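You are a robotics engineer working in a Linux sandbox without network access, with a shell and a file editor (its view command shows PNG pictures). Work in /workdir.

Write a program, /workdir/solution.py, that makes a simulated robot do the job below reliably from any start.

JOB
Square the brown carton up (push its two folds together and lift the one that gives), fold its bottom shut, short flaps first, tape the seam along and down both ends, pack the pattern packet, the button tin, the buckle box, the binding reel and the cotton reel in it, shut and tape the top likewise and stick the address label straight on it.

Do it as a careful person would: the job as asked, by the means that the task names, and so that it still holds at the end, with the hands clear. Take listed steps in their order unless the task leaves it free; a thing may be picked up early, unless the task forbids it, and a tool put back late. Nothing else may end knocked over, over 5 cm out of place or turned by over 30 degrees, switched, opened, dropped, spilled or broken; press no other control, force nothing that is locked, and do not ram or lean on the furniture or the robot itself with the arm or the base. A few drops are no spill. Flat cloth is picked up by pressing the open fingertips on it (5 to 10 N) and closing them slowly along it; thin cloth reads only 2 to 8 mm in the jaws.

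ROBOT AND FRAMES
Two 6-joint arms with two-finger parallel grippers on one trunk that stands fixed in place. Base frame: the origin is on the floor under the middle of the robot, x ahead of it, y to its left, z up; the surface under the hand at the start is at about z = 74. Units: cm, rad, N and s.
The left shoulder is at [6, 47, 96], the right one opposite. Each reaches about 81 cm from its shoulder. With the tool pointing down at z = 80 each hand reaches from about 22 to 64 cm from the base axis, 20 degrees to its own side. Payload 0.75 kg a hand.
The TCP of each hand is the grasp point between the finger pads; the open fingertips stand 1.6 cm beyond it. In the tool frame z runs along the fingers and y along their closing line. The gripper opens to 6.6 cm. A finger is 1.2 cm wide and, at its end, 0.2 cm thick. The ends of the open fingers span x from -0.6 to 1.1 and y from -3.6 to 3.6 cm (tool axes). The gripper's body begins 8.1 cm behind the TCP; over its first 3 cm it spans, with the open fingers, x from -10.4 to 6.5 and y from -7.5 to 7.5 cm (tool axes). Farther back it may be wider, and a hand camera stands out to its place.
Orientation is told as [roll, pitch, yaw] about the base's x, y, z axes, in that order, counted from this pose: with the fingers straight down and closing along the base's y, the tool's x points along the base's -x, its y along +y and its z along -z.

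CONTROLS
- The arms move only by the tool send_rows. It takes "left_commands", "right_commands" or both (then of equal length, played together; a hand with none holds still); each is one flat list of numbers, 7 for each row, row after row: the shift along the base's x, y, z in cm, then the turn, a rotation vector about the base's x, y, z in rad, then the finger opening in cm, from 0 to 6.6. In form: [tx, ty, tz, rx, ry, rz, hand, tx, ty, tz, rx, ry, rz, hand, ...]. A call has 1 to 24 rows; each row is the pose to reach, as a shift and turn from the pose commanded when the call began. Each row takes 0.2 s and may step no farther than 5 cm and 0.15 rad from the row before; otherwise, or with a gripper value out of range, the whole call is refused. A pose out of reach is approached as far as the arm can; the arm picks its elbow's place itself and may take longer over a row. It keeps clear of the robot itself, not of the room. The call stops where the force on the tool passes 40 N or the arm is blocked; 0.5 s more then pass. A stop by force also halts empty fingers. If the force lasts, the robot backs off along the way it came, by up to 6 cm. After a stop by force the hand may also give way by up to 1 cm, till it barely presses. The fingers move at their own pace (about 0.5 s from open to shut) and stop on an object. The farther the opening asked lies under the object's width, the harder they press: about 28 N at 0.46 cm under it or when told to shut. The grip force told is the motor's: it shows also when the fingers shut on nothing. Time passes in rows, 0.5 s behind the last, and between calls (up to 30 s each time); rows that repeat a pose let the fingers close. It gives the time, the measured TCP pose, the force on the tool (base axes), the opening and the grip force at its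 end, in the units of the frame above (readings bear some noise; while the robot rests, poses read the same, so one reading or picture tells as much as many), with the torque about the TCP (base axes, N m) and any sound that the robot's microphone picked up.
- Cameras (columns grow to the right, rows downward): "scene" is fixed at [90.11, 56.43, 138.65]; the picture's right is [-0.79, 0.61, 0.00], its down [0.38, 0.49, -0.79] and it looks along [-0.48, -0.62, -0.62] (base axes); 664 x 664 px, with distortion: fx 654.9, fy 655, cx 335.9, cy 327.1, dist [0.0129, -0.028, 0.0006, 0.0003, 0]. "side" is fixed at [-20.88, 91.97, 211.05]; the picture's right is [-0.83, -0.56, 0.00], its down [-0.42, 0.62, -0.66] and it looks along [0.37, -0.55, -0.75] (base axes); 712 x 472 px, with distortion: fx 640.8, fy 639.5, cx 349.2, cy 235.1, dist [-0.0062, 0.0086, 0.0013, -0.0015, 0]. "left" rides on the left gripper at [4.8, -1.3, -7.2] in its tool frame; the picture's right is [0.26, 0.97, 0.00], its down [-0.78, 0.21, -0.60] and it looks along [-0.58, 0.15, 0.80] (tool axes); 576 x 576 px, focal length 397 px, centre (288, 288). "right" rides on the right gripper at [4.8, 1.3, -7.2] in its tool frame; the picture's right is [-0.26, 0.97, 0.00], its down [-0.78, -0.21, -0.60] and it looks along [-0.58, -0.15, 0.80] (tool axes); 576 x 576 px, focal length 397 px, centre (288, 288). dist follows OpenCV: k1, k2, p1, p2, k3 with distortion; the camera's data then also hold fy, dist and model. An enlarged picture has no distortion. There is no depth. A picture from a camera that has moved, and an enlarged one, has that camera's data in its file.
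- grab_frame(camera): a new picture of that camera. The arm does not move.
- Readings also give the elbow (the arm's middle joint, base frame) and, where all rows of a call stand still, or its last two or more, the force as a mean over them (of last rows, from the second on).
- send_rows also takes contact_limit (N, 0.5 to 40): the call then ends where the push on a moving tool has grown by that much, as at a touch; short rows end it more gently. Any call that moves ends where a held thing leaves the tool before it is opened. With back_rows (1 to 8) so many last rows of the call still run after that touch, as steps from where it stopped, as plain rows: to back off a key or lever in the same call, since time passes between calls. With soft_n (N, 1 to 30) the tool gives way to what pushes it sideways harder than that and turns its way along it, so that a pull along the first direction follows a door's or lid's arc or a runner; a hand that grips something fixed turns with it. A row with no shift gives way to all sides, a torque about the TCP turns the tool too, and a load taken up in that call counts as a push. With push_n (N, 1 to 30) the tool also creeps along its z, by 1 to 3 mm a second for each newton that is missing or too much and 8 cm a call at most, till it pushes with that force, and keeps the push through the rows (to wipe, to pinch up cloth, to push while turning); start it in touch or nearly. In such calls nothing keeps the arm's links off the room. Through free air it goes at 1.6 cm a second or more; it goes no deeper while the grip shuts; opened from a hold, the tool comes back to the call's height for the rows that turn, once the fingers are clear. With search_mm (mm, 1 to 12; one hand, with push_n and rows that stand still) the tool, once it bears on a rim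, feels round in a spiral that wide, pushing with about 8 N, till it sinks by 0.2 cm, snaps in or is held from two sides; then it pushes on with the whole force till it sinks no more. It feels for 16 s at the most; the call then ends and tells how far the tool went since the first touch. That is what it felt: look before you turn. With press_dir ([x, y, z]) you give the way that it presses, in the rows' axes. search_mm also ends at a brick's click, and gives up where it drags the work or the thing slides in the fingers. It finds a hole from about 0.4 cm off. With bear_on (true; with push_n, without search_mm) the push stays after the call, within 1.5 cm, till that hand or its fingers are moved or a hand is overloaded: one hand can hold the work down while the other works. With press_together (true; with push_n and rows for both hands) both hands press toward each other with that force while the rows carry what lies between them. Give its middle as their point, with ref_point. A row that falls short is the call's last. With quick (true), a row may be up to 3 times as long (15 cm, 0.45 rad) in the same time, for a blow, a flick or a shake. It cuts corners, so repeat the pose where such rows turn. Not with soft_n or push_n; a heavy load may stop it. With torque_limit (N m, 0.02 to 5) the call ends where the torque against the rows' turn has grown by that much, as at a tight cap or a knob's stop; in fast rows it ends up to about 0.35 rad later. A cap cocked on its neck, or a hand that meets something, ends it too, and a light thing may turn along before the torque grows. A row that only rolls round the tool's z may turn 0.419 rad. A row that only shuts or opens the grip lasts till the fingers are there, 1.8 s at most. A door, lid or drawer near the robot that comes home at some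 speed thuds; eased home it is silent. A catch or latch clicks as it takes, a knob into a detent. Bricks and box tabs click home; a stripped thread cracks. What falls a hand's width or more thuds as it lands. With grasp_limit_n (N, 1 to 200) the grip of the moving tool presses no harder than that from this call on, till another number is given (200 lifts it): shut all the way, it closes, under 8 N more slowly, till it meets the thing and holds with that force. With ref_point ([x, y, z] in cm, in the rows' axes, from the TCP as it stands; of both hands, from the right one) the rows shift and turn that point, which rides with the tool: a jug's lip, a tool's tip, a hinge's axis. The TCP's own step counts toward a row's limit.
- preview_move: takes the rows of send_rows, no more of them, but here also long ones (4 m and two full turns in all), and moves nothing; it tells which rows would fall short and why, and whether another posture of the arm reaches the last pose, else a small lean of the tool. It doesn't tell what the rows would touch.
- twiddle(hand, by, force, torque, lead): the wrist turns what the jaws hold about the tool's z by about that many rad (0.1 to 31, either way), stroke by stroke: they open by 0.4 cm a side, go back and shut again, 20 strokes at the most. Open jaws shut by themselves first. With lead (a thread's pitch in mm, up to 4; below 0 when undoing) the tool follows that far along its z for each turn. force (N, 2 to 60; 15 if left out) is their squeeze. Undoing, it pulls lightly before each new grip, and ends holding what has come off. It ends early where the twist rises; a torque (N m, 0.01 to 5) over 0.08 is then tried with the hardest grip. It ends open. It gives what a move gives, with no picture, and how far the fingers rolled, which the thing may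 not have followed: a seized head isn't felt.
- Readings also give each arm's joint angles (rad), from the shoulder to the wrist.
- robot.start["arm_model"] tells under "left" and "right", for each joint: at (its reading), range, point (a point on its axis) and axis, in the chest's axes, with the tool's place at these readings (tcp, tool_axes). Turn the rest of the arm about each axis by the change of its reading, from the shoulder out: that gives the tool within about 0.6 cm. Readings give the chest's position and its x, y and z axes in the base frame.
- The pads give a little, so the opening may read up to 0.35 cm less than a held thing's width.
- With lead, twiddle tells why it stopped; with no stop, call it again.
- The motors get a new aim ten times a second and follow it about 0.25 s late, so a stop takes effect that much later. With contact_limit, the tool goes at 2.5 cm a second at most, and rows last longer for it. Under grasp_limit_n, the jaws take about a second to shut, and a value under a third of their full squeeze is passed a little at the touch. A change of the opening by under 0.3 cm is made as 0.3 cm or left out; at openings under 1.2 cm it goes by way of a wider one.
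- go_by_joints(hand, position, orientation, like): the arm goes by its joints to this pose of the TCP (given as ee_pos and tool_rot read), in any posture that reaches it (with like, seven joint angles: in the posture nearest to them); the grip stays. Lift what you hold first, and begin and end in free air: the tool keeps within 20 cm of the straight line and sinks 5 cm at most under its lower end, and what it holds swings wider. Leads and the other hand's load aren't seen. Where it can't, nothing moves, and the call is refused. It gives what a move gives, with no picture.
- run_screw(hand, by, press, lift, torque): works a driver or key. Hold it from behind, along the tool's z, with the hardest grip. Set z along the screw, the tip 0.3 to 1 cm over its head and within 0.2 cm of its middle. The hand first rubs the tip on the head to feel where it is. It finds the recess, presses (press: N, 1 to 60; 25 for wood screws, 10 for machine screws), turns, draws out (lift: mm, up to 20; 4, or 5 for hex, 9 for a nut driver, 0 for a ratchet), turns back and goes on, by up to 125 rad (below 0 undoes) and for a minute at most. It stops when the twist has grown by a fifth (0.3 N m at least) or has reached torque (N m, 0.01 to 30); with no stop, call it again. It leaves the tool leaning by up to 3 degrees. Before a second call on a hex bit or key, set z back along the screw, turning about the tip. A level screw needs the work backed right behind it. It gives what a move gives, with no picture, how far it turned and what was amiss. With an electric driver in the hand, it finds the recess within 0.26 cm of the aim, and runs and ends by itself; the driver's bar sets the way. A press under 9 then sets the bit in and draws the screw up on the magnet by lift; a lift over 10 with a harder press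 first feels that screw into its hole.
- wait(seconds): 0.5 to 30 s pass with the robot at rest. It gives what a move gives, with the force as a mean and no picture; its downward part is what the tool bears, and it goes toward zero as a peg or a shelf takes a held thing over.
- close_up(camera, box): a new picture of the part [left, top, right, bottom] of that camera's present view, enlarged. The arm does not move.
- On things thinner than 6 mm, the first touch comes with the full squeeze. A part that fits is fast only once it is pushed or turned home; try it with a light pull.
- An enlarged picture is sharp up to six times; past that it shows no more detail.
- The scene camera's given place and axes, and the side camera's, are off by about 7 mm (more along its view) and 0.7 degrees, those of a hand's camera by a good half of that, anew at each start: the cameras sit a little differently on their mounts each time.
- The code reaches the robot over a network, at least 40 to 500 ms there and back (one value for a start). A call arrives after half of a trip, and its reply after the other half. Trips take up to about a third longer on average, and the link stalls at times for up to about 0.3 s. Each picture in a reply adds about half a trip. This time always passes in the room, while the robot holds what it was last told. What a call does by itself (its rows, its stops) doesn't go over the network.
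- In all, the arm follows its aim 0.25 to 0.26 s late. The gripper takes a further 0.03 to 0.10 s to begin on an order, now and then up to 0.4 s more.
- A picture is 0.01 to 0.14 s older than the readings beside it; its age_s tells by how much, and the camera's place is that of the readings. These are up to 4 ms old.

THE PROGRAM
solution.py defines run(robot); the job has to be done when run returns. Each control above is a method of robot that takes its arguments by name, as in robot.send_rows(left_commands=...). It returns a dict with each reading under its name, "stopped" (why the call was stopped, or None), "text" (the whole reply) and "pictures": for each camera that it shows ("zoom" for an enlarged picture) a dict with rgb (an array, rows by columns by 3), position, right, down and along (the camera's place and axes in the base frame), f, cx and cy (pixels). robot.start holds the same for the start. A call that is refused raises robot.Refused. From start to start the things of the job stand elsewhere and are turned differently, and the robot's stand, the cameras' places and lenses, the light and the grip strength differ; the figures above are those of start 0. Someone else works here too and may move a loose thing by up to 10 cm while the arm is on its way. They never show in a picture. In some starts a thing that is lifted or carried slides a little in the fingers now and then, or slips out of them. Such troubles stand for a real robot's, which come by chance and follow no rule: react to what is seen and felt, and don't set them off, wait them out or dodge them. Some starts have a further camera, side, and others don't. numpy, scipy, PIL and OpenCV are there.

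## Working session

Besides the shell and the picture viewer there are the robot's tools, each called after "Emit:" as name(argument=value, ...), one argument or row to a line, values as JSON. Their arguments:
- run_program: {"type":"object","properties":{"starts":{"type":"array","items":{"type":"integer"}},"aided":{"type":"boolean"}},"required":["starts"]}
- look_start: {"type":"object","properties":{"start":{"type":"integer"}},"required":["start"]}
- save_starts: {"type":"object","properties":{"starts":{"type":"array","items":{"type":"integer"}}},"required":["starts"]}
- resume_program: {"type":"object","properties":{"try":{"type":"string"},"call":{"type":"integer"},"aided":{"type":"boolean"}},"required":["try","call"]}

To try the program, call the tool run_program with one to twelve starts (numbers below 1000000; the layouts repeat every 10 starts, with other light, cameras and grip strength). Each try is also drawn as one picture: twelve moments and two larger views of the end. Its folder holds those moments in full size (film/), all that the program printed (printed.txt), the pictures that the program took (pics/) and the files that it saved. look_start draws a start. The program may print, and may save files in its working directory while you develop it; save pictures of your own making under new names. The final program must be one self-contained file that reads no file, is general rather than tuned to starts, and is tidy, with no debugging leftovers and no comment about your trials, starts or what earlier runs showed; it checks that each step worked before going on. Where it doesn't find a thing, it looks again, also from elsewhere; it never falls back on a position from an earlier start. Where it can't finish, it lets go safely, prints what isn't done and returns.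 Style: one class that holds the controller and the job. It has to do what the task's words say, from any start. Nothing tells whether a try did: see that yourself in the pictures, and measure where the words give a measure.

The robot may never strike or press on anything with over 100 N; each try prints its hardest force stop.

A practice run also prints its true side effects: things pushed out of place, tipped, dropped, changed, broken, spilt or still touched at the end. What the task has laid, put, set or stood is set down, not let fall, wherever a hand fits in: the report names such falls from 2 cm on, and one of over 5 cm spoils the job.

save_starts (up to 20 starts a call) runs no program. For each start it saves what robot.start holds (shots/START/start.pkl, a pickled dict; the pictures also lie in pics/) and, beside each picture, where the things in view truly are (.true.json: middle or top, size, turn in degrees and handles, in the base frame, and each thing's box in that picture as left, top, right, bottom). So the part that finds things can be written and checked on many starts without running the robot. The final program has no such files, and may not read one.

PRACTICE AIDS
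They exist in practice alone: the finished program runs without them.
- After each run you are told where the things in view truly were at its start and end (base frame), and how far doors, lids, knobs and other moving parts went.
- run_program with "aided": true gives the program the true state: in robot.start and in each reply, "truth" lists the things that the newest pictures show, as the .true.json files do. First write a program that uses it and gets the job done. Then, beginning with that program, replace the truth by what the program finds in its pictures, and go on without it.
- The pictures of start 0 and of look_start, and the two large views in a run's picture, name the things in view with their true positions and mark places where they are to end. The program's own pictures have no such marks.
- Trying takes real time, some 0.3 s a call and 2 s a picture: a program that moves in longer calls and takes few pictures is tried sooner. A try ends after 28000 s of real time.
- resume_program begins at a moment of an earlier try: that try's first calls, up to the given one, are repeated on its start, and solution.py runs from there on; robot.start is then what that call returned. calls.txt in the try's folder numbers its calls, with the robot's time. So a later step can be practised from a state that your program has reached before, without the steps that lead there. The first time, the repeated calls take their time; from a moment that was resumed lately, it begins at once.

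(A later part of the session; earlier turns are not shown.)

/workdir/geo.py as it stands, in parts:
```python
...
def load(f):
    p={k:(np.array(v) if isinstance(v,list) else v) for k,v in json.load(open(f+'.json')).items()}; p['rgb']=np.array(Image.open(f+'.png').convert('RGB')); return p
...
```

```bash
cd /workdir && ls && cat src/00_head.py src/10_motion.py
```

```text
base.py
dry.py
exp.py
fake.py
fit2.py
fitk.py
geo.py
keys
kin.py
last.sh
lastn.sh
lib.py
log.txt
mk.sh
mkkeys.py
mont.py
pics
rec.pkl
runs
shots
solution.py
src
start0
t1.py
t2.py
t3.py
t4.py
v
"""Square a flat carton, tape its bottom, pack it, tape its top and label it, with two arms."""
import cv2
import numpy as np
from scipy.optimize import least_squares
from scipy.spatial.transform import Rotation

HANDS = ("left", "right")
UP = np.array([0.0, 0.0, 1.0])
TABLE = 74.0

# Arm: shoulder places, link lengths (cm), joint ranges (rad) and joint stiffness (N m / rad).
SHOULDER = {"left": np.array([6.0, 47.0, 96.0]), "right": np.array([6.0, -47.0, 96.0])}
MIRROR = {"left": -1.0, "right": 1.0}
UPPER_ARM, FOREARM, HAND, ELBOW_OFFSET = 30.594, 30.0, 19.97, np.arctan2(6, 30)
JOINT_RANGE = np.array([[-3.054, 3.054], [-1.815, 1.2217], [0.035, 3.1067],
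                        [-3.054, 3.054], [-1.8326, 2.199], [-3.054, 3.054]])
STIFFNESS = np.array([76.0, 150.0, 230.0, 65.0, 100.0, 15.0])
TIP, OPEN = 1.6, 6.6

# Carton, between its creases.
LONG, WIDE, HIGH, FLAP, CARD = 22.0, 15.0, 10.0, 7.5, 0.35


def vec(*values):
    return np.array(values, float)


def unit(v):
    return np.asarray(v, float) / np.linalg.norm(v)


def sind(a):
    return np.sin(np.radians(a))


def cosd(a):
    return np.cos(np.radians(a))


def heading(a):
    """The level unit vector at an azimuth in degrees."""
    return vec(cosd(a), sind(a), 0)


def azimuth(v):
    return np.degrees(np.arctan2(v[1], v[0]))


def rotation(rotvec):
    return Rotation.from_rotvec(rotvec).as_matrix()


def turn(axis, degrees):
    return rotation(unit(axis) * np.radians(degrees))


def rotvec(R):
    return Rotation.from_matrix(R).as_rotvec()


def tool_axes(z, y):
    """Tool axes with the fingers along z and their closing line as near to y as it gets."""
    z = unit(z)
    y = unit(y - z * (y @ z))
    return np.column_stack([np.cross(y, z), y, z])


def about_y(a):
    c, s = np.cos(a), np.sin(a)
    return np.array([[c, 0, s], [0, 1, 0], [-s, 0, c]])


def about_z(a):
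    c, s = np.cos(a), np.sin(a)
    return np.array([[c, -s, 0], [s, c, 0], [0, 0, 1]])


def forward(hand, q):
    """The TCP's place and axes at the six joint angles q."""
    m = MIRROR[hand]
    waist = about_z(m * q[0])
    fore = waist @ about_y(q[1] + q[2])
    R = fore @ about_z(m * q[3]) @ about_y(q[4]) @ about_z(m * q[5])
    upper = waist @ about_y(q[1] + ELBOW_OFFSET)
    return SHOULDER[hand] + upper[:, 2] * UPPER_ARM + fore[:, 2] * FOREARM + R[:, 2] * HAND, R


def stretch(hand, p, R):
    """How far the wrist is from the shoulder with the tool at this pose."""
    return np.linalg.norm(p - R[:, 2] * HAND - SHOULDER[hand])


def postures(hand, p, R):
    """The two sets of joint angles that reach a pose, or come nearest to it."""
    m = MIRROR[hand]
    w = p - R[:, 2] * HAND - SHOULDER[hand]
    waist = np.arctan2(w[1], w[0])
    bend = np.arccos(np.clip((w @ w - UPPER_ARM ** 2 - FOREARM ** 2) / (2 * UPPER_ARM * FOREARM), -1, 0.995))
    lift = np.arctan2(np.hypot(w[0], w[1]), w[2]) - np.arctan2(FOREARM * np.sin(bend), UPPER_ARM + FOREARM * np.cos(bend))
    M = (about_z(waist) @ about_y(lift + bend)).T @ R
    roll, pitch, spin = np.arctan2(M[1, 2], M[0, 2]), np.arccos(np.clip(M[2, 2], -1, 1)), np.arctan2(M[2, 1], -M[2, 0])
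    arm = [m * waist, lift - ELBOW_OFFSET, bend + ELBOW_OFFSET]
    return (vec(*arm, m * roll, pitch, m * spin),
            vec(*arm, m * (roll - np.copysign(np.pi, roll)), -pitch, m * (spin - np.copysign(np.pi, spin))))


def room(q):
    """The least distance of a joint from the end of its range."""
    return min((q - JOINT_RANGE[:, 0]).min(), (JOINT_RANGE[:, 1] - q).min())


def nearest_posture(hand, p, R, near):
    return min(postures(hand, p, R), key=lambda q: np.abs(q - near).sum())


def jacobian(hand, q):
    """TCP travel in cm for each joint's radian."""
    p = forward(hand, q)[0]
    return np.column_stack([(forward(hand, q + 1e-5 * e)[0] - p) / 1e-5 for e in np.eye(6)])


def at_tip(point, R, side=0.0):
    """The TCP pose that puts the fingertips' middle, or a point `side` along the closing line from it, at a point."""
    return point - R[:, 2] * TIP - R[:, 1] * side, R


class Trouble(Exception):
    """A step did not work and could not be mended."""


class Packer:
    """The controller and the job."""

    def __init__(self, robot):
        self.robot = robot
        self.reply = robot.start
        self.sent = {h: self.pose(h) for h in HANDS}
        self.aim = dict(self.sent)
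        self.planned = {h: self.joints(h) for h in HANDS}
        self.trim = {h: np.zeros(6) for h in HANDS}
        self.push = {h: np.zeros(3) for h in HANDS}
        self.gap = {h: OPEN for h in HANDS}

    # ---------------------------------------------------------------- moving the arms

    def pose(self, hand):
        axes = Rotation.from_euler("xyz", self.reply[hand + "_tool_rot"]).as_matrix() @ np.diag([-1.0, 1.0, -1.0])
        return vec(*self.reply[hand + "_ee_pos"]), axes

    def joints(self, hand):
        return np.delete(vec(*self.reply[hand + "_joint angles"]), 2)

    def tips(self, hand, side=0.0):
        p, R = self.pose(hand)
        return p + R[:, 2] * TIP + R[:, 1] * side

    def send(self, rows, **options):
        """Play rows of (place, axes, opening) for each hand; False if the robot stopped on the way."""
        count = len(next(iter(rows.values())))
        for first in range(0, count, 24):
            commands = {}
            for h, path in rows.items():
                p0, R0 = self.sent[h]
                commands[h + "_commands"] = [float(x) for p, R, gap in path[first:first + 24]
                                             for x in (*(p - p0), *rotvec(R @ R0.T), gap)]
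            self.reply = self.robot.send_rows(**commands, **options)
            for h, path in rows.items():
                p, R, self.gap[h] = path[first:first + 24][-1]
                self.sent[h] = (p, R)
            if self.reply["stopped"]:
                for h in rows:
                    self.sent[h] = self.aim[h] = self.pose(h)
                    self.planned[h], self.trim[h], self.push[h] = self.joints(h), np.zeros(6), np.zeros(3)
                return False
        return True

    def drive(self, plans, step=4.0, **options):
        """Pass through waypoints of (joint angles, opening, force), leading the soft joints so that they exert the force."""
        rows = {h: [] for h in plans}
        last = dict(self.sent)
        for points in zip(*plans.values()):
            goal = {}
            for h, (q, gap, force) in zip(plans, points):
                lead = jacobian(h, q).T @ force / 100 / STIFFNESS if force.any() else 0
                goal[h] = forward(h, np.clip(q + self.trim[h] + lead, JOINT_RANGE[:, 0] + 0.01, JOINT_RANGE[:, 1] - 0.01))
                self.planned[h], self.aim[h], self.push[h] = q, forward(h, q), force
            swings = {h: rotvec(goal[h][1] @ last[h][1].T) for h in plans}
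            count = int(np.ceil(max(1, *(max(np.linalg.norm(goal[h][0] - last[h][0]) / step, np.linalg.norm(swings[h]) / 0.145)
                                         for h in plans))))
            for h, (q, gap, force) in zip(plans, points):
                p0, R0 = last[h]
                rows[h] += [(p0 + (goal[h][0] - p0) * f, rotation(swings[h] * f) @ R0, gap)
                            for f in np.arange(1, count + 1) / count]
            last = goal
        return self.send(rows, **options)

    def waypoint(self, hand, near, p=None, R=None, gap=None, force=None):
        p = self.aim[hand][0] if p is None else p
        R = self.aim[hand][1] if R is None else R
        return (nearest_posture(hand, p, R, near), self.gap[hand] if gap is None else gap,
                np.zeros(3) if force is None else force)

    def follow(self, step=4.0, options=None, **paths):
        """Move one or both hands in straight lines through lists of (place, axes[, opening[, force]])."""
        plans = {}
        for h, path in paths.items():
            plans[h], near = [], self.planned[h]
            for goal in path:
                plans[h].append(self.waypoint(h, near, *goal))
                near = plans[h][-1][0]
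        return self.drive(plans, step, **(options or {}))

    def move(self, step=4.0, options=None, **goals):
        return self.follow(step, options, **{h: [goal] for h, goal in goals.items()})

    def shifted(self, hand, by, gap=None):
        return self.aim[hand][0] + by, self.aim[hand][1], gap

    def swing(self, pace=1.0, flipped=False, **goals):
        """Go to poses along straight lines of the joints, ending with the wrist bent forward unless flipped."""
        ends, count = {}, 1
        for h, (p, R, *rest) in goals.items():
            q0, q1 = self.planned[h], postures(h, p, R)[flipped]
            poses = [forward(h, q0 + (q1 - q0) * f) for f in np.linspace(0, 1, 13)]
            longest = max(max(np.linalg.norm(b[0] - a[0]) / 4.6, np.linalg.norm(rotvec(b[1] @ a[1].T)) / 0.138)
                          for a, b in zip(poses, poses[1:]))
            count = max(count, int(np.ceil(12 * longest / pace)))
            ends[h] = (q0, q1, rest[0] if rest and rest[0] is not None else self.gap[h], self.trim[h])
            self.trim[h] = np.zeros(6)
        return self.drive({h: [(q0 + (q1 - q0) * f + trim * (1 - f), gap, np.zeros(3)) for f in np.arange(1, count + 1) / count]
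                           for h, (q0, q1, gap, trim) in ends.items()}, 4.9)

    def settle(self, *hands, within=0.2, rounds=2):
        """Lead the joints until the free hands rest where they are aimed."""
        for _ in range(rounds):
            late = [h for h in hands if np.linalg.norm(self.pose(h)[0] - self.aim[h][0]) > within
                    or np.linalg.norm(rotvec(self.pose(h)[1] @ self.aim[h][1].T)) > 0.03]
            if not late:
                return
            for h in late:
                self.trim[h] = np.clip(self.trim[h] + self.planned[h] - self.joints(h), -0.15, 0.15)
            self.drive({h: [(self.planned[h], self.gap[h], self.push[h])] for h in late})

    def grip(self, hand, gap, **options):
        return self.drive({hand: [(self.planned[hand], gap, self.push[hand])]}, **options)
```

```bash
cd /workdir && cat src/30_square.py src/90_dev.py exp.py; ls runs; ls runs/014_start13 runs/014_start13/pics; cat runs/014_start13/log.txt
```

```text
    # ---------------------------------------------------------------- squaring the carton

    @staticmethod
    def leaning(inward, lean, camera_inward=True):
        """Tool axes: fingers down, their tips leaning toward `inward`, closing across that direction."""
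        z = inward * sind(lean) - UP * cosd(lean)
        return tool_axes(z, np.cross(inward, UP) * (1 if camera_inward else -1))

    def square_up(self, fold, left, over=140):
        """Push the folds together and lift the right one. `fold` is the left one's middle, `left` points to it from the other."""
        flat = LONG + WIDE + CARD

        def lifter(angle):
            lean = np.interp(angle, [45, 90], [20, 34])
            return tool_axes(left * sind(lean) - UP * cosd(lean), left), lean

        def lifter_tip(angle):
            """From the left fold to the lower fingertip, which lies under the rising fold and later on the wall below it."""
            lean = lifter(angle)[1]
            top = 2 * CARD + WIDE * sind(angle)
            below = np.interp(angle, [30, 60], [1.2, OPEN * sind(lean)])
            out = WIDE * cosd(angle) + CARD - (below - CARD) * sind(lean) / cosd(lean)
            if angle > 45:
                out = max(out, ((top - below - CARD) * cosd(angle) + CARD) / sind(angle))
            return -left * (LONG + out) + UP * (top - below)

        stop, lift = self.leaning(-left, 0), lifter(0)[0]
        near, far = fold + left * 2.4, fold - left * (flat + 1.2)
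        self.swing(left=(*at_tip(near + UP * 9, stop), OPEN), right=(*at_tip(far + UP * 9, lift, -OPEN / 2), OPEN))
        self.move(left=at_tip(near + UP * 2.5, stop), right=at_tip(far + UP * 2.5, lift, -OPEN / 2))
        self.settle(*HANDS)
        self.move(0.8, left=at_tip(near - UP * 0.4, stop), right=at_tip(far - UP * 0.4, lift, -OPEN / 2))
        self.note("down")
        self.move(0.6, left=self.shifted("left", -left * 3.2), right=self.shifted("right", left * 2.8))
        self.note("seek")
        near, far = self.tips("left"), self.tips("right", -OPEN / 2)
        origin = far - lifter_tip(2)
        slide = np.clip((fold[1] - LONG / 2 + 4) / left[1], 3, 14)

        def stage(angle, force, press=0.0):
            moved = -left * slide * (1 - cosd(min(angle, 80))) / (1 - cosd(80))
            a, b = near + moved, origin + moved + lifter_tip(angle) - UP * press
            along = unit(b - a) * force
            return ((*at_tip(a, self.leaning(-left, max(0, angle - 45))), OPEN, along),
                    (*at_tip(b, lifter(angle)[0], -OPEN / 2), OPEN, -along))

        def both(stages):
            poses = [stage(*s) for s in stages]
            return self.follow(left=[p[0] for p in poses], right=[p[1] for p in poses])

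        both([(2, 12), (2, 15)] + [(a, 16) for a in range(4, 17, 2)])
        self.note("lifted")
        both([(a, np.interp(a, [16, 36], [16, 3])) for a in range(19, 47, 3)])
        self.note("46")
        both([(a, 3, np.interp(a, [60, 80], [0, 0.6])) for a in range(48, 81, 4)])
        self.note("80", fold - left * 15)
        p, R = self.aim["left"]
        self.follow(left=[(p + left * 2 + UP * 6, R), (p + left * 14 + UP * 18, R)])
        self.follow(right=[stage(a, 0, 0.6)[1] for a in range(84, over + 1, 4)])
        self.note("over", fold - left * 15)
        self.follow(right=[stage(a, 0, 0.4)[1] for a in range(over, 95, -4)])
        self.follow(1.0, right=[self.shifted("right", UP * 1.5 - left), self.shifted("right", UP * 3 - left * 8)])
        self.note("free", fold - left * 15)

# ======== development aids
import pickle, glob
np.set_printoptions(precision=1,suppress=True,linewidth=200)
_log=open('log.txt','w')
def log(*a):
    _log.write(' '.join(f'{x:.2f}' if isinstance(x,float) else str(x) for x in a)+'\n'); _log.flush()
def _short(n): return n.replace('brown carton','').replace(' flap','').replace('bottom','B').replace('top','T').replace(' ','')
def angles(tr):
    T={_short(t['name']):t for t in tr if t['name'].startswith('brown')}; out=''
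    for n in ('rightwall','leftwall','backwall'):
        if n in T: out+=f"th={T[n]['now'] if n!='backwall' else 180-T[n]['now']:.0f}"; break
    for e in 'BT': out+=' '+e+'['+' '.join(f"{n[0]}{T[n+e]['now']:.0f}" for n in ('front','back','left','right') if n+e in T)+']'
    if '' in T: t=T['']; out+=f" C={t['centre']} y{t['yaw']:.0f} t{t['tilt']}"
    return out
def _proj(pic,P):
    P=np.asarray(P,float)-pic['position']; return pic['cx']+pic['f']*(P@pic['right'])/(P@pic['along']),pic['cy']+pic['f']*(P@pic['down'])/(P@pic['along'])
def which(robot):
    key=robot.start['pictures']['scene']['rgb'][::16,::16].astype(int)
    for f in glob.glob('/workdir/keys/*.npy'):
        if np.abs(np.load(f)-key).mean()<0.01: return int(f.split('/')[-1][:-4])
def shot(s,P,half=24,cam='scene'):
    if cam not in s.__dict__.setdefault('_fixed',{}): s._fixed[cam]=s.robot.start.get('pictures',{}).get(cam) or s.robot.grab_frame(camera=cam)['pictures'][cam]
    pic=s._fixed[cam]; u,v=_proj(pic,P); r=half*pic['f']/np.linalg.norm(np.asarray(P)-pic['position'])
    H,W=pic['rgb'].shape[:2]; r=min(r,H/2-1); u=np.clip(u,r,W-r); v=np.clip(v,r,H-r)
    r=s.robot.close_up(camera=cam,box=[int(b) for b in (u-r,v-r,u+r,v+r)]); s.reply=dict(s.reply,truth=r.get('truth',[]))
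def note(s,tag,P=None,half=24,hands=HANDS):
    if P is not None: shot(s,vec(P[0],P[1],max(P[2],82)),half)
    o=f"{tag} t{s.reply['time']:.0f}"
    for h in hands:
        p=s.pose(h)[0]; o+=f" {h[0]}{p} e{p-s.aim[h][0]} F{np.round(s.reply[h+'_wrist_force']).astype(int)}"
    log(o,angles(s.reply.get('truth',[])),(s.reply['stopped'] or '')[:40])
Packer.note=note; Packer.shot=shot
def truth(s): return {t['name']:t for t in s.reply.get('truth',[])}
REC=[]; _send=Packer.send
def send(s,rows,**kw):
    ok=_send(s,rows,**kw); r=s.reply
    REC.append(({k:v for k,v in r.items() if k not in ('pictures','text')},rows,dict(s.planned),kw)); pickle.dump(REC,open('rec.pkl','wb'))
    if not ok or 'short' in r['text']: log('  !!',r['text'].split('chest axes')[-1].split('\n',1)[-1][:260].replace('\n',' | '))
    return ok
Packer.send=send
def flat_truth(s):
    T=truth(s); t=T.get('brown carton left wall') or T['brown carton back wall']; w=-vec(*t['axis']); left=np.cross(UP,w)
    fold=vec(*t['centre'])+left*(7.5 if 'left' in t['name'] else 26); fold[2]=TABLE
    return fold,left
def run(robot):
    S=which(robot); log('start',S); s=Packer(robot)
    fold,left=flat_truth(s); s.square_up(fold,left,{13:124,33:144}.get(S,136))
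002_start0
003_start4
004_start0
005_start0
006_start3
007_start3
009_start13
009_start23
009_start3
009_start33
010_start13
010_start3
011_start13
011_start23
011_start3
011_start33
013_start13
013_start19
013_start29
013_start33
013_start9
014_start13
014_start33
014_start4
runs/014_start13:
calls.txt
film
film.png
log.txt
pics
printed.txt
rec.pkl
solution.py

runs/014_start13/pics:
000_left.json
000_left.png
000_right.json
000_right.png
000_scene.json
000_scene.png
000_side.json
000_side.png
012_zoom.json
012_zoom.png
016_zoom.json
016_zoom.png
020_zoom.json
020_zoom.png
start 13
down t7 l[42.9 17.  75.6] e[-0.1  0.1  0.4] F[-10   8  12] r[ 43.9 -21.   78.2] e[0.9 0.5 2. ] F[-13  -4  32] th=2 B[f0 b0 l0] T[b0 l0] C=[43.0, 3.5, 74.2] y-90 t0 
seek t9 l[44.  16.2 75.6] e[1.  2.5 0.4] F[-19  23  19] r[ 43.5 -19.8  76.9] e[ 0.5 -1.1  0.7] F[-13 -12  23] th=2 B[b0 l0] T[f0 b0 l0] C=[43.3, 3.5, 74.2] y-91 t0 
lifted t11 l[44.1 15.5 75.6] e[ 0.1 -0.4  0. ] F[ 0 15 -1] r[ 43.  -20.1  78.8] e[-0.4 -0.5 -1.7] F[  2 -14  -5] th=2 B[b0 l0] T[f0 b0 l0] C=[43.2, 3.0, 74.7] y-92 t3 
46 t14 l[44.3 15.1 75.6] e[0.3 1.6 0. ] F[-10  17  10] r[ 44.2 -19.8  84.6] e[ 0.8 -2.  -2. ] F[ 1 -9 -4] th=2 B[f0 b0 l0] T[f0 b0 l0] C=[43.7, 2.7, 76.5] y-90 t12 
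  !! stops so far: 1, the hardest at 42 N | stopped in row 5 (left hand): the force on the tool passed its limit at 42 N (the readings are from after the stop); the commanded pose is now the measured one
80 t16 l[44.4 15.1 75.5] e[0. 0. 0.] F[-4  2  2] r[ 45.1 -19.8  85.7] e[0. 0. 0.] F[ 2  0 -1] th=2 B[f0 b0 l0] T[f0 b0 l0] C=[44.1, 2.7, 76.7] y-89 t13 stopped in row 5 (left hand): the force 
over t21 l[45.  28.4 93.3] e[ 0.6 -0.7 -0.2] F[ 6 -3 -2] r[43.1 -7.7 86.2] e[-0.2 -0.4 -0.1] F[-6 -5  1] th=2 B[f-0 b0 l0] T[f-0 b0 l0] C=[44.1, 2.6, 74.2] y-89 t0 
free t26 l[45.  28.5 93.3] e[ 0.6 -0.6 -0.2] F[ 6 -4 -1] r[ 43.4 -19.8  91.4] e[-0.   0.4 -0.6] F[ 8  4 -1] th=2 B[f-0 b0] T[b0] C=[44.1, 2.6, 74.2] y-89 t0 
```

```bash
cd /workdir && cat runs/014_start33/log.txt runs/014_start4/log.txt; cat runs/011_start13/log.txt; sed -n '/^def run/,$p' runs/011_start13/solution.py
```

```text
start 33
down t9 l[43.  16.9 75.7] e[0.  0.  0.5] F[1 0 2] r[ 43.2 -21.4  76.9] e[0.2 0.1 0.7] F[-7 -3 20] th=2 B[f0 b0 l0] T[b0 l0] C=[43.0, 3.5, 74.2] y-90 t0 
  !! stops so far: 1, the hardest at 40 N | stopped in row 6 (right hand): the force on the tool passed its limit at 40 N (the readings are from after the stop); the commanded pose is now the measured one
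seek t11 l[43.3 16.2 75.6] e[0. 0. 0.] F[ 7 -7  1] r[ 43.3 -21.4  76.9] e[0. 0. 0.] F[1 0 4] th=2 B[b0 l0] T[f0 b0 l0] C=[43.0, 3.5, 74.2] y-90 t0 stopped in row 6 (right hand): the force
lifted t14 l[42.4 15.1 75.7] e[-0.9 -0.8  0.1] F[-4 14 -2] r[ 42.6 -20.4  79.9] e[-0.6  0.8 -0.6] F[ 6 -8 -4] th=2 B[b0 l0] T[f0 b0 l0] C=[42.5, 2.8, 75.1] y-89 t4 
46 t17 l[43.1 14.4 75.7] e[-0.1  0.9  0.1] F[-6  9  1] r[ 43.3 -20.2  85.4] e[ 0.1 -0.8 -1.2] F[ 1 -6 -4] th=2 B[f0 b0 l0] T[f0 b0 l0] C=[43.2, 2.2, 76.7] y-89 t13 
  !! stops so far: 2, the hardest at 50 N | stopped in row 8 (left hand): the force on the tool passed its limit at 50 N (the readings are from after the stop); the commanded pose is now the measured one
80 t19 l[43.8 13.8 75.5] e[0. 0. 0.] F[ 1 -3  0] r[ 44.7 -20.4  87.4] e[0. 0. 0.] F[-3 -2  0] th=2 B[f0 b0 l0] T[f0 b0 l0] C=[44.6, 1.7, 77.3] y-88 t17 stopped in row 8 (left hand): the force 
over t26 l[43.9 28.2 93.2] e[ 0.1  0.5 -0.2] F[ 4 -2 -2] r[43.3 -7.9 82.6] e[ 0.1 -0.2 -0.1] F[-4 -4  3] th=2 B[f0 b0 l0] T[f0 b0 l0] C=[43.4, 15.2, 75.8] y-89 t8 
free t32 l[43.9 28.3 93.3] e[ 0.1  0.5 -0.2] F[ 4 -2 -2] r[ 43.1 -21.1  91.4] e[-0.1  0.6 -0.6] F[ 8  2 -2] th=2 B[b0 l0] T[b0 l0] C=[43.3, 9.0, 74.2] y-89 t0 
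start 4
down t8 l[37.7 15.8 75.7] e[-0.1 -0.1  0.5] F[-2  1  4] r[ 52.  -19.9  76.6] e[-0.  -0.1  0.4] F[0 1 7] th=2 B[f0 b0 l0] T[b0 l0] C=[42.8, 3.5, 74.2] y-68 t0 
seek t10 l[39.2 14.2 75.6] e[0.2 1.3 0.4] F[-6 10  6] r[ 52.2 -19.8  76.6] e[ 1.2 -2.6  0.3] F[-6 -9 10] th=2 B[b0 l0] T[f0 b0 l0] C=[43.2, 2.7, 74.2] y-69 t0 
lifted t13 l[38.8 13.7 75.6] e[-0.5 -0.2  0. ] F[-7 13 -4] r[ 50.8 -19.4  78.3] e[-1.2  0.2 -1.9] F[  9 -11  -4] th=2 B[f0 b0 l0] T[b0 l0] C=[43.1, 2.3, 74.7] y-72 t3 
46 t16 l[39.9 12.6 75.7] e[-0.3  0.8  0.1] F[-5  8  2] r[ 51.6 -19.6  84.5] e[ 0.3 -1.8 -1.8] F[ 2 -7 -2] th=2 B[f0 b0 l0] T[f0 b0 l0] C=[44.1, 1.4, 76.6] y-72 t12 
80 t18 l[41.4  9.1 75.5] e[-0.1  0.7  0.2] F[-3  5  5] r[ 50.6 -16.3  87.3] e[ 0.3 -1.1 -1.2] F[ 4 -5  0] th=2 B[f0 b0 l0 r0] T[b0 l0] C=[46.5, -1.0, 79.3] y-70 t27 
over t24 l[36.4 21.8 93.2] e[ 0.1  0.4 -0.1] F[ 5 -2 -2] r[46.8 -7.5 83.3] e[-0.1 -0.6 -0.6] F[-5 -4  2] th=2 B[b0 l0 r0] T[b0 l0] C=[41.8, 11.7, 77.0] y-71 t15 
free t30 l[36.4 21.9 93.2] e[ 0.1  0.5 -0.1] F[ 4 -2 -2] r[ 51.8 -19.8  89.8] e[-0.3  0.  -1.8] F[ 2  2 -4] th=2 B[f0 b0 l0 r0] T[l0] C=[42.0, 11.1, 74.2] y-71 t0 
start 13
touch l t 8 p [42.65 21.94 75.61] e [0. 0. 0.] F [-3  1 -1] g 3.99  the force on the tool changed
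touch r t 10 p [ 43.1  -24.25  75.8 ] e [0. 0. 0.] F [-2  0  0] g 4.00  the force on the tool changed
slid r t 12 p [ 43.14 -18.29  75.93] e [ 0.04 -0.54  0.13] F [-5 -6  2] g 4.00 
   shot 0 th=2.0 B[b0 l0] T[f0 b0 l0] C=[42.2, 8.9, 74.2] yaw -86.0 tilt 0
touch r t 16 p [ 43.33 -20.37  76.11] e [0. 0. 0.] F [ 0  1 -1] g 3.98  the force on the tool changed
seek l t 17 p [42.86 20.66 75.77] e [0.21 1.22 0.16] F [-8 11  5] g 4.00 
 r t 17 p [ 43.5  -19.15  76.11] e [ 0.17 -1.28  0.  ] F [-6 -9  3] g 4.00 
th=2.0 B[f0 b0 l0] T[f0 l0] C=[42.2, 8.4, 74.2] yaw -87.0 tilt 0
F14 l t 19 p [42.96 20.61 75.71] e [ 1.29  3.38 -0.95] F [ 6 10  1] g 4.00 
 r t 19 p [ 43.51 -19.25  76.16] e [ 1.57 -3.21 -0.69] F [  5 -13   0] g 4.00 
th=2.0 B[f0 b0 l0] T[f0 l0] C=[42.3, 8.3, 74.2] yaw -87.0 tilt 0
F16 l t 21 p [42.91 20.54 75.69] e [ 1.37  3.84 -1.23] F [ 5 10 -3] g 4.00 
 r t 21 p [ 43.24 -19.25  77.39] e [ 1.65 -3.59 -1.4 ] F [  6 -12  -5] g 4.00 
th=5.7 B[f0 b0 l0] T[f0 l0] C=[42.3, 8.2, 74.2] yaw -87.0 tilt 0
F18 l t 22 p [42.93 20.26 75.68] e [ 1.51  4.09 -1.53] F [ 5 12 -4] g 4.00 
 r t 22 p [ 42.92 -19.22  79.42] e [ 1.69 -3.92 -1.26] F [  3 -14  -3] g 4.00 
th=13.3 B[f0 b0 l0] T[f0 l0] C=[42.2, 7.9, 74.2] yaw -87.0 tilt 0
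   shot 1 th=13.3 B[b0 l0] T[f0 l0 r-0] C=[42.2, 7.9, 74.2] yaw -87.0 tilt 0
F24 l t 24 p [42.91 20.27 75.68] e [ 2.09  5.57 -2.04] F [ 5 18 -6] g 4.00 
 r t 24 p [ 42.88 -19.2   79.47] e [ 2.49 -5.14 -1.4 ] F [  1 -22  -1] g 4.00 
th=13.4 B[b0 l0] T[f0 l0 r-0] C=[42.2, 7.9, 74.2] yaw -87.0 tilt 0
   shot 2 th=13.4 B[b0 l0] T[f0 l0 r-0] C=[42.2, 7.9, 74.2] yaw -87.0 tilt 0
F10 l t 25 p [42.89 20.4  75.72] e [ 0.74  2.25 -0.89] F [ 5  6 -2] g 4.00 
 r t 25 p [ 43.44 -18.86  80.46] e [ 1.24 -2.62 -0.97] F [ 8 -8 -2] g 4.00 
th=17.6 B[b0 l0] T[f0 l0 r-0] C=[42.2, 8.0, 74.2] yaw -87.0 tilt 0
F7 l t 26 p [42.73 20.5  75.53] e [ 0.28  1.23 -0.86] F [ 6  2 -2] g 4.00 
 r t 26 p [ 43.29 -18.09  82.4 ] e [ 0.76 -2.24 -1.2 ] F [ 3 -8 -1] g 4.00 
th=25.7 B[b0 l0] T[f0 l0 r-0] C=[42.1, 8.1, 74.2] yaw -88.0 tilt 0
F5 l t 28 p [42.83 21.13 75.52] e [ 0.26  0.88 -0.58] F [ 5  3 -3] g 4.00 
 r t 28 p [ 43.34 -15.9   85.01] e [ 0.61 -1.9  -1.11] F [ 0 -8 -2] g 4.00 
th=38.0 B[b0 l0] T[f0 b0 l0 r-0] C=[42.4, 8.7, 74.3] yaw -88.0 tilt 1
   shot 3 th=38.1 B[l0 r-0] T[f0 l0 r-0] C=[42.4, 8.7, 74.3] yaw -88.0 tilt 1
F5 l t 29 p [43.33 21.66 76.09] e [0.76 1.06 0.15] F [1 6 2] g 4.00 
 r t 29 p [ 43.94 -12.9   87.65] e [ 1.28 -1.88 -0.37] F [ -3 -11   7] g 4.05 
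th=53.9 B[l0 r-0] T[f0 l0 r-0] C=[42.9, 9.3, 74.7] yaw -87.0 tilt 3
F5 l t 31 p [43.39 21.7  76.04] e [0.77 1.03 0.08] F [1 5 2] g 3.99 
 r t 31 p [43.76 -8.85 90.16] e [ 1.18 -1.32  1.03] F [ -4 -10  10] g 4.00 
th=72.9 B[l0 r-0] T[f0 l0 r-0] C=[43.0, 9.3, 74.7] yaw -88.0 tilt 3
F5 l t 32 p [43.4  21.61 76.09] e [0.73 0.87 0.13] F [0 5 2] g 3.99 
 r t 32 p [43.54 -4.09 91.14] e [ 1.04 -0.31  1.77] F [-3 -6 10] g 3.98 
th=93.0 B[l0 r-0] T[f0 l0 r-0] C=[43.0, 9.2, 74.8] yaw -88.0 tilt 3
   shot 4 th=93.3 B[b0 l0] T[f0 b0 l0 r-0] C=[43.0, 9.1, 74.8] yaw -88.0 tilt 3
th=54.5 B[b0 l0] T[f0 b0 l0 r-0] C=[42.1, 11.7, 74.2] yaw -88.0 tilt 0
th=34.3 B[b0 l0] T[f0 b0 l0 r-0] C=[42.1, 11.7, 74.2] yaw -88.0 tilt 0
   shot 5 th=34.3 B[b0 l0] T[f0 b0 l0 r-0] C=[42.1, 11.7, 74.2] yaw -88.0 tilt 0
def run(robot):
    S=which(robot); log('start',S)
    d=Dev(robot); d.fixed=robot.start['pictures']
    {13:lambda:opening(d,1),33:lambda:opening(d,-1),3:lambda:gun(d,45,25),23:lambda:gun(d,0,25)}[S]()
```

View /workdir/runs/014_start13/film.png

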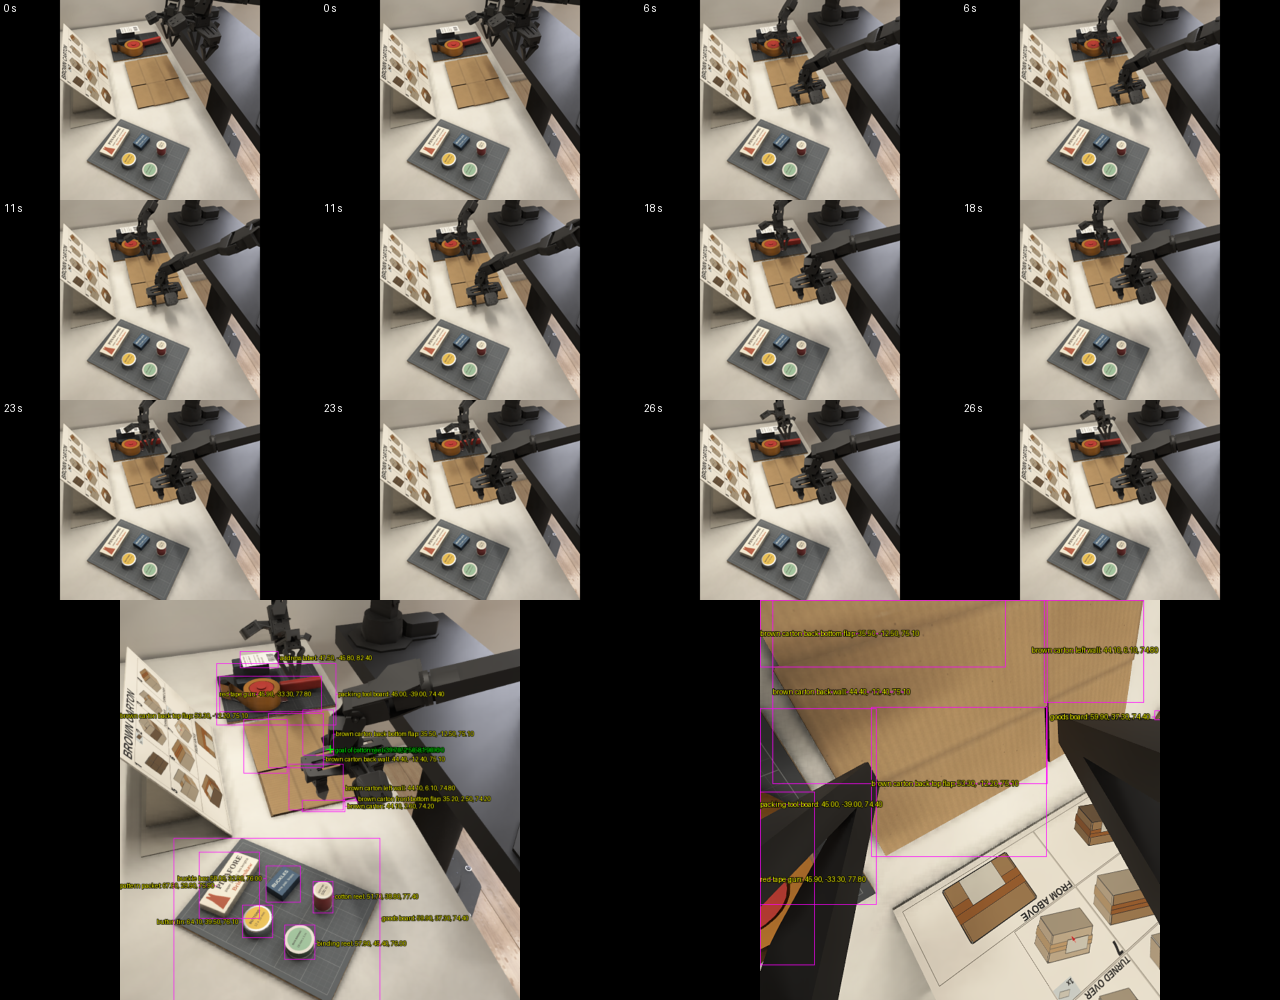

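```bash
cd /workdir && sed -n '/^def opening/,/^def gun/p' runs/011_start13/solution.py; cat > t5.py <<'E'
import json,glob,numpy as np,matplotlib
E
python3 - <<'E'
import json,glob,numpy as np,cv2
img=np.full((2*330,5*380,3),255,np.uint8)
for L in range(10):
    T={}
    for f in glob.glob(f'shots/{L}/**/*.true.json',recursive=True):
        d=json.load(open(f)); d=d if isinstance(d,list) else d.get('things',d)
        for t in d: T[t['name']]=t
    ox,oy=(L%5)*380,(L//5)*330
    def P(x,y): return (int(ox+190-y*2.6),int(oy+300-(x-10)*2.6))
    def rect(c,sx,sy,yaw,col):
        a=np.radians(yaw); u=np.array([np.cos(a),np.sin(a)]); v=np.array([-u[1],u[0]])
        pts=[P(*(np.array(c[:2])+i*u*sx/2+j*v*sy/2)) for i,j in((1,1),(1,-1),(-1,-1),(-1,1))]
        cv2.polylines(img,[np.array(pts)],True,col,1)
    for n,t in T.items():
        if n.startswith('brown') : continue
        c=t.get('centre') or t.get('top'); 
        if L==0: print(n,{k:v for k,v in t.items() if k not in('box','name')})
        if 'size' in t: rect(c,t['size'][0],t['size'][1],t.get('yaw',0),(0,0,200) if 'gun' in n else (0,0,0))
    t=T['brown carton']; a=np.radians(t['yaw']); u=np.array([np.cos(a),np.sin(a),0])
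    rect(np.array(t['centre'])+u*7.5,37.3,25,t['yaw'],(0,120,200))
    cv2.line(img,P(28.5,-70),P(28.5,70),(200,0,0)); cv2.line(img,P(18,-70),P(18,70),(100,100,100)); cv2.line(img,P(70,-70),P(70,70),(200,200,200));cv2.line(img,P(10,0),P(90,0),(200,200,200))
    cv2.putText(img,str(L),(ox+5,oy+20),0,0.7,(0,0,0),2)
cv2.imwrite('v/lay.png',img)
E
```

```text
def opening(d,side):
    C=A(43,3.5,74); w=A(1,0,0); v=A(0,1,0); up=UP; g=4
    def tilt(h,a,sd):   # sd=+1: cube toward the carton
        n=-v if h=='left' else v
        z=n*np.sin(rad(a))-up*np.cos(rad(a)); x=(n*np.cos(rad(a))+up*np.sin(rad(a)))*sd
        return np.column_stack([x,np.cross(z,x),z])
    RR=tilt('right',0,side); RL=tilt('left',0,1)
    pr=C-v*27.8; pl=C+v*18.5
    d.movej({'left':(tip(pl+up*10,RL),RL,g),'right':(tip(pr+up*12,RR),RR,g)})
    d.go({'left':(tip(pl+up*1.5,RL),RL,g),'right':(tip(pr+up*3,RR),RR,g)})
    d.settle({'right':(tip(pr+up*1.5,RR),RR)})
    for h in ('left','right'):
        d.touch(h,-up,4,lim=6); d.show(h,'touch')
    d.mv('right',d.cmd['right'][0]+v*6.5,step=1); d.show('right','slid'); d.shot(C-v*2+up*5,30)
    t0=d.pose('right')[0]+RR[:,2]*1.6
    RR=tilt('right',24,side)
    d.mv('right',tip(t0-v*1.5+up*1.5,RR),RR,step=1); d.touch('right',-up,4,lim=6); d.show('right','touch')
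    d.go({'left':(d.cmd['left'][0]-v*2.5,None,None),'right':(d.cmd['right'][0]+v*2.5,None,None)},step=0.5); d.show('left','seek'); d.show('right'); log(angles(d.last['truth']))
    TL=d.pose('left')[0]+RL[:,2]*1.6; TR=d.pose('right')[0]+RR[:,2]*1.6
    def st(pl,pr,F,step=0.5,a=0,b=24):
        u=unit(pr-pl); RL=tilt('left',a,1); RR=tilt('right',b,side)
        d.go({'left':d.pushed('left',tip(pl,RL),RL,u*F)+(None,),'right':d.pushed('right',tip(pr,RR),RR,-u*F)+(None,)},step=step); d.show('left',f'F{F}'); d.show('right'); log(angles(d.last['truth']))
    st(TL,TR,14); st(TL,TR+up*2,16); st(TL,TR+up*4,18); d.shot(C-v*2+up*5,30)
    st(TL,TR+up*4,24); d.shot(C-v*2+up*5,30)
    for th,F,a in ((20,10,0),(30,7,10),(45,5,25),(60,5,38),(75,5,40),(90,5,42)):
        t=rad(th); st(TL,TR+15*(up*np.sin(t)+v*(1-np.cos(t)))-up*2*max(0,np.sin(t)-0.5),F,step=1,a=a,b=24+th*0.2)
        if th in (45,90): d.shot(C+v*2+up*5,25)
    d.go({'right':(d.cmd['right'][0]-v*5,None,None),'left':(d.cmd['left'][0]+v*3+up*2,None,None)},step=1); log(angles(d.last['truth']))
    d.go({'right':(d.cmd['right'][0]-v*8+up*5,None,None),'left':(d.cmd['left'][0]+v*3+up*10,None,None)},step=3); log(angles(d.last['truth']))
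    d.last=d.r.wait(seconds=5); d.shot(C+v*2+up*5,25)
def gun(d,b0,lean):
pattern packet {'centre': [46.2, 17.1, 75.9], 'size': [13.0, 5.6, 2.0], 'yaw': -180.0, 'tilt': 0, 'foot_top_z': [74.9, 76.9]}
button tin {'centre': [51.3, 26.0, 76.1], 'size': [5.4, 5.4, 2.4], 'yaw': 176.0, 'tilt': 0, 'foot_top_z': [74.9, 77.3]}
buckle box {'centre': [42.3, 26.6, 76.0], 'size': [5.6, 4.0, 2.2], 'yaw': 168.0, 'tilt': 0, 'foot_top_z': [74.9, 77.1]}
binding reel {'centre': [51.9, 34.6, 76.0], 'size': [5.2, 5.2, 2.2], 'yaw': 176.0, 'tilt': 0, 'foot_top_z': [74.9, 77.1]}
cotton reel {'centre': [42.9, 35.2, 77.4], 'size': [3.6, 3.6, 5.0], 'yaw': 176.0, 'tilt': 0, 'foot_top_z': [74.9, 79.9]}
address label {'centre': [48.9, -53.2, 82.4], 'size': [7.6, 11.4, 0.0], 'yaw': -94.0, 'tilt': 0, 'foot_top_z': [82.3, 82.5]}
goods board {'centre': [46.9, 27.9, 74.4], 'size': [22.0, 32.0, 0.9], 'yaw': 176.0, 'tilt': 0, 'foot_top_z': [74.0, 74.9]}Traceback (most recent call last):
  File "<stdin>", line 19, in <module>
KeyError: 'brown carton'
```

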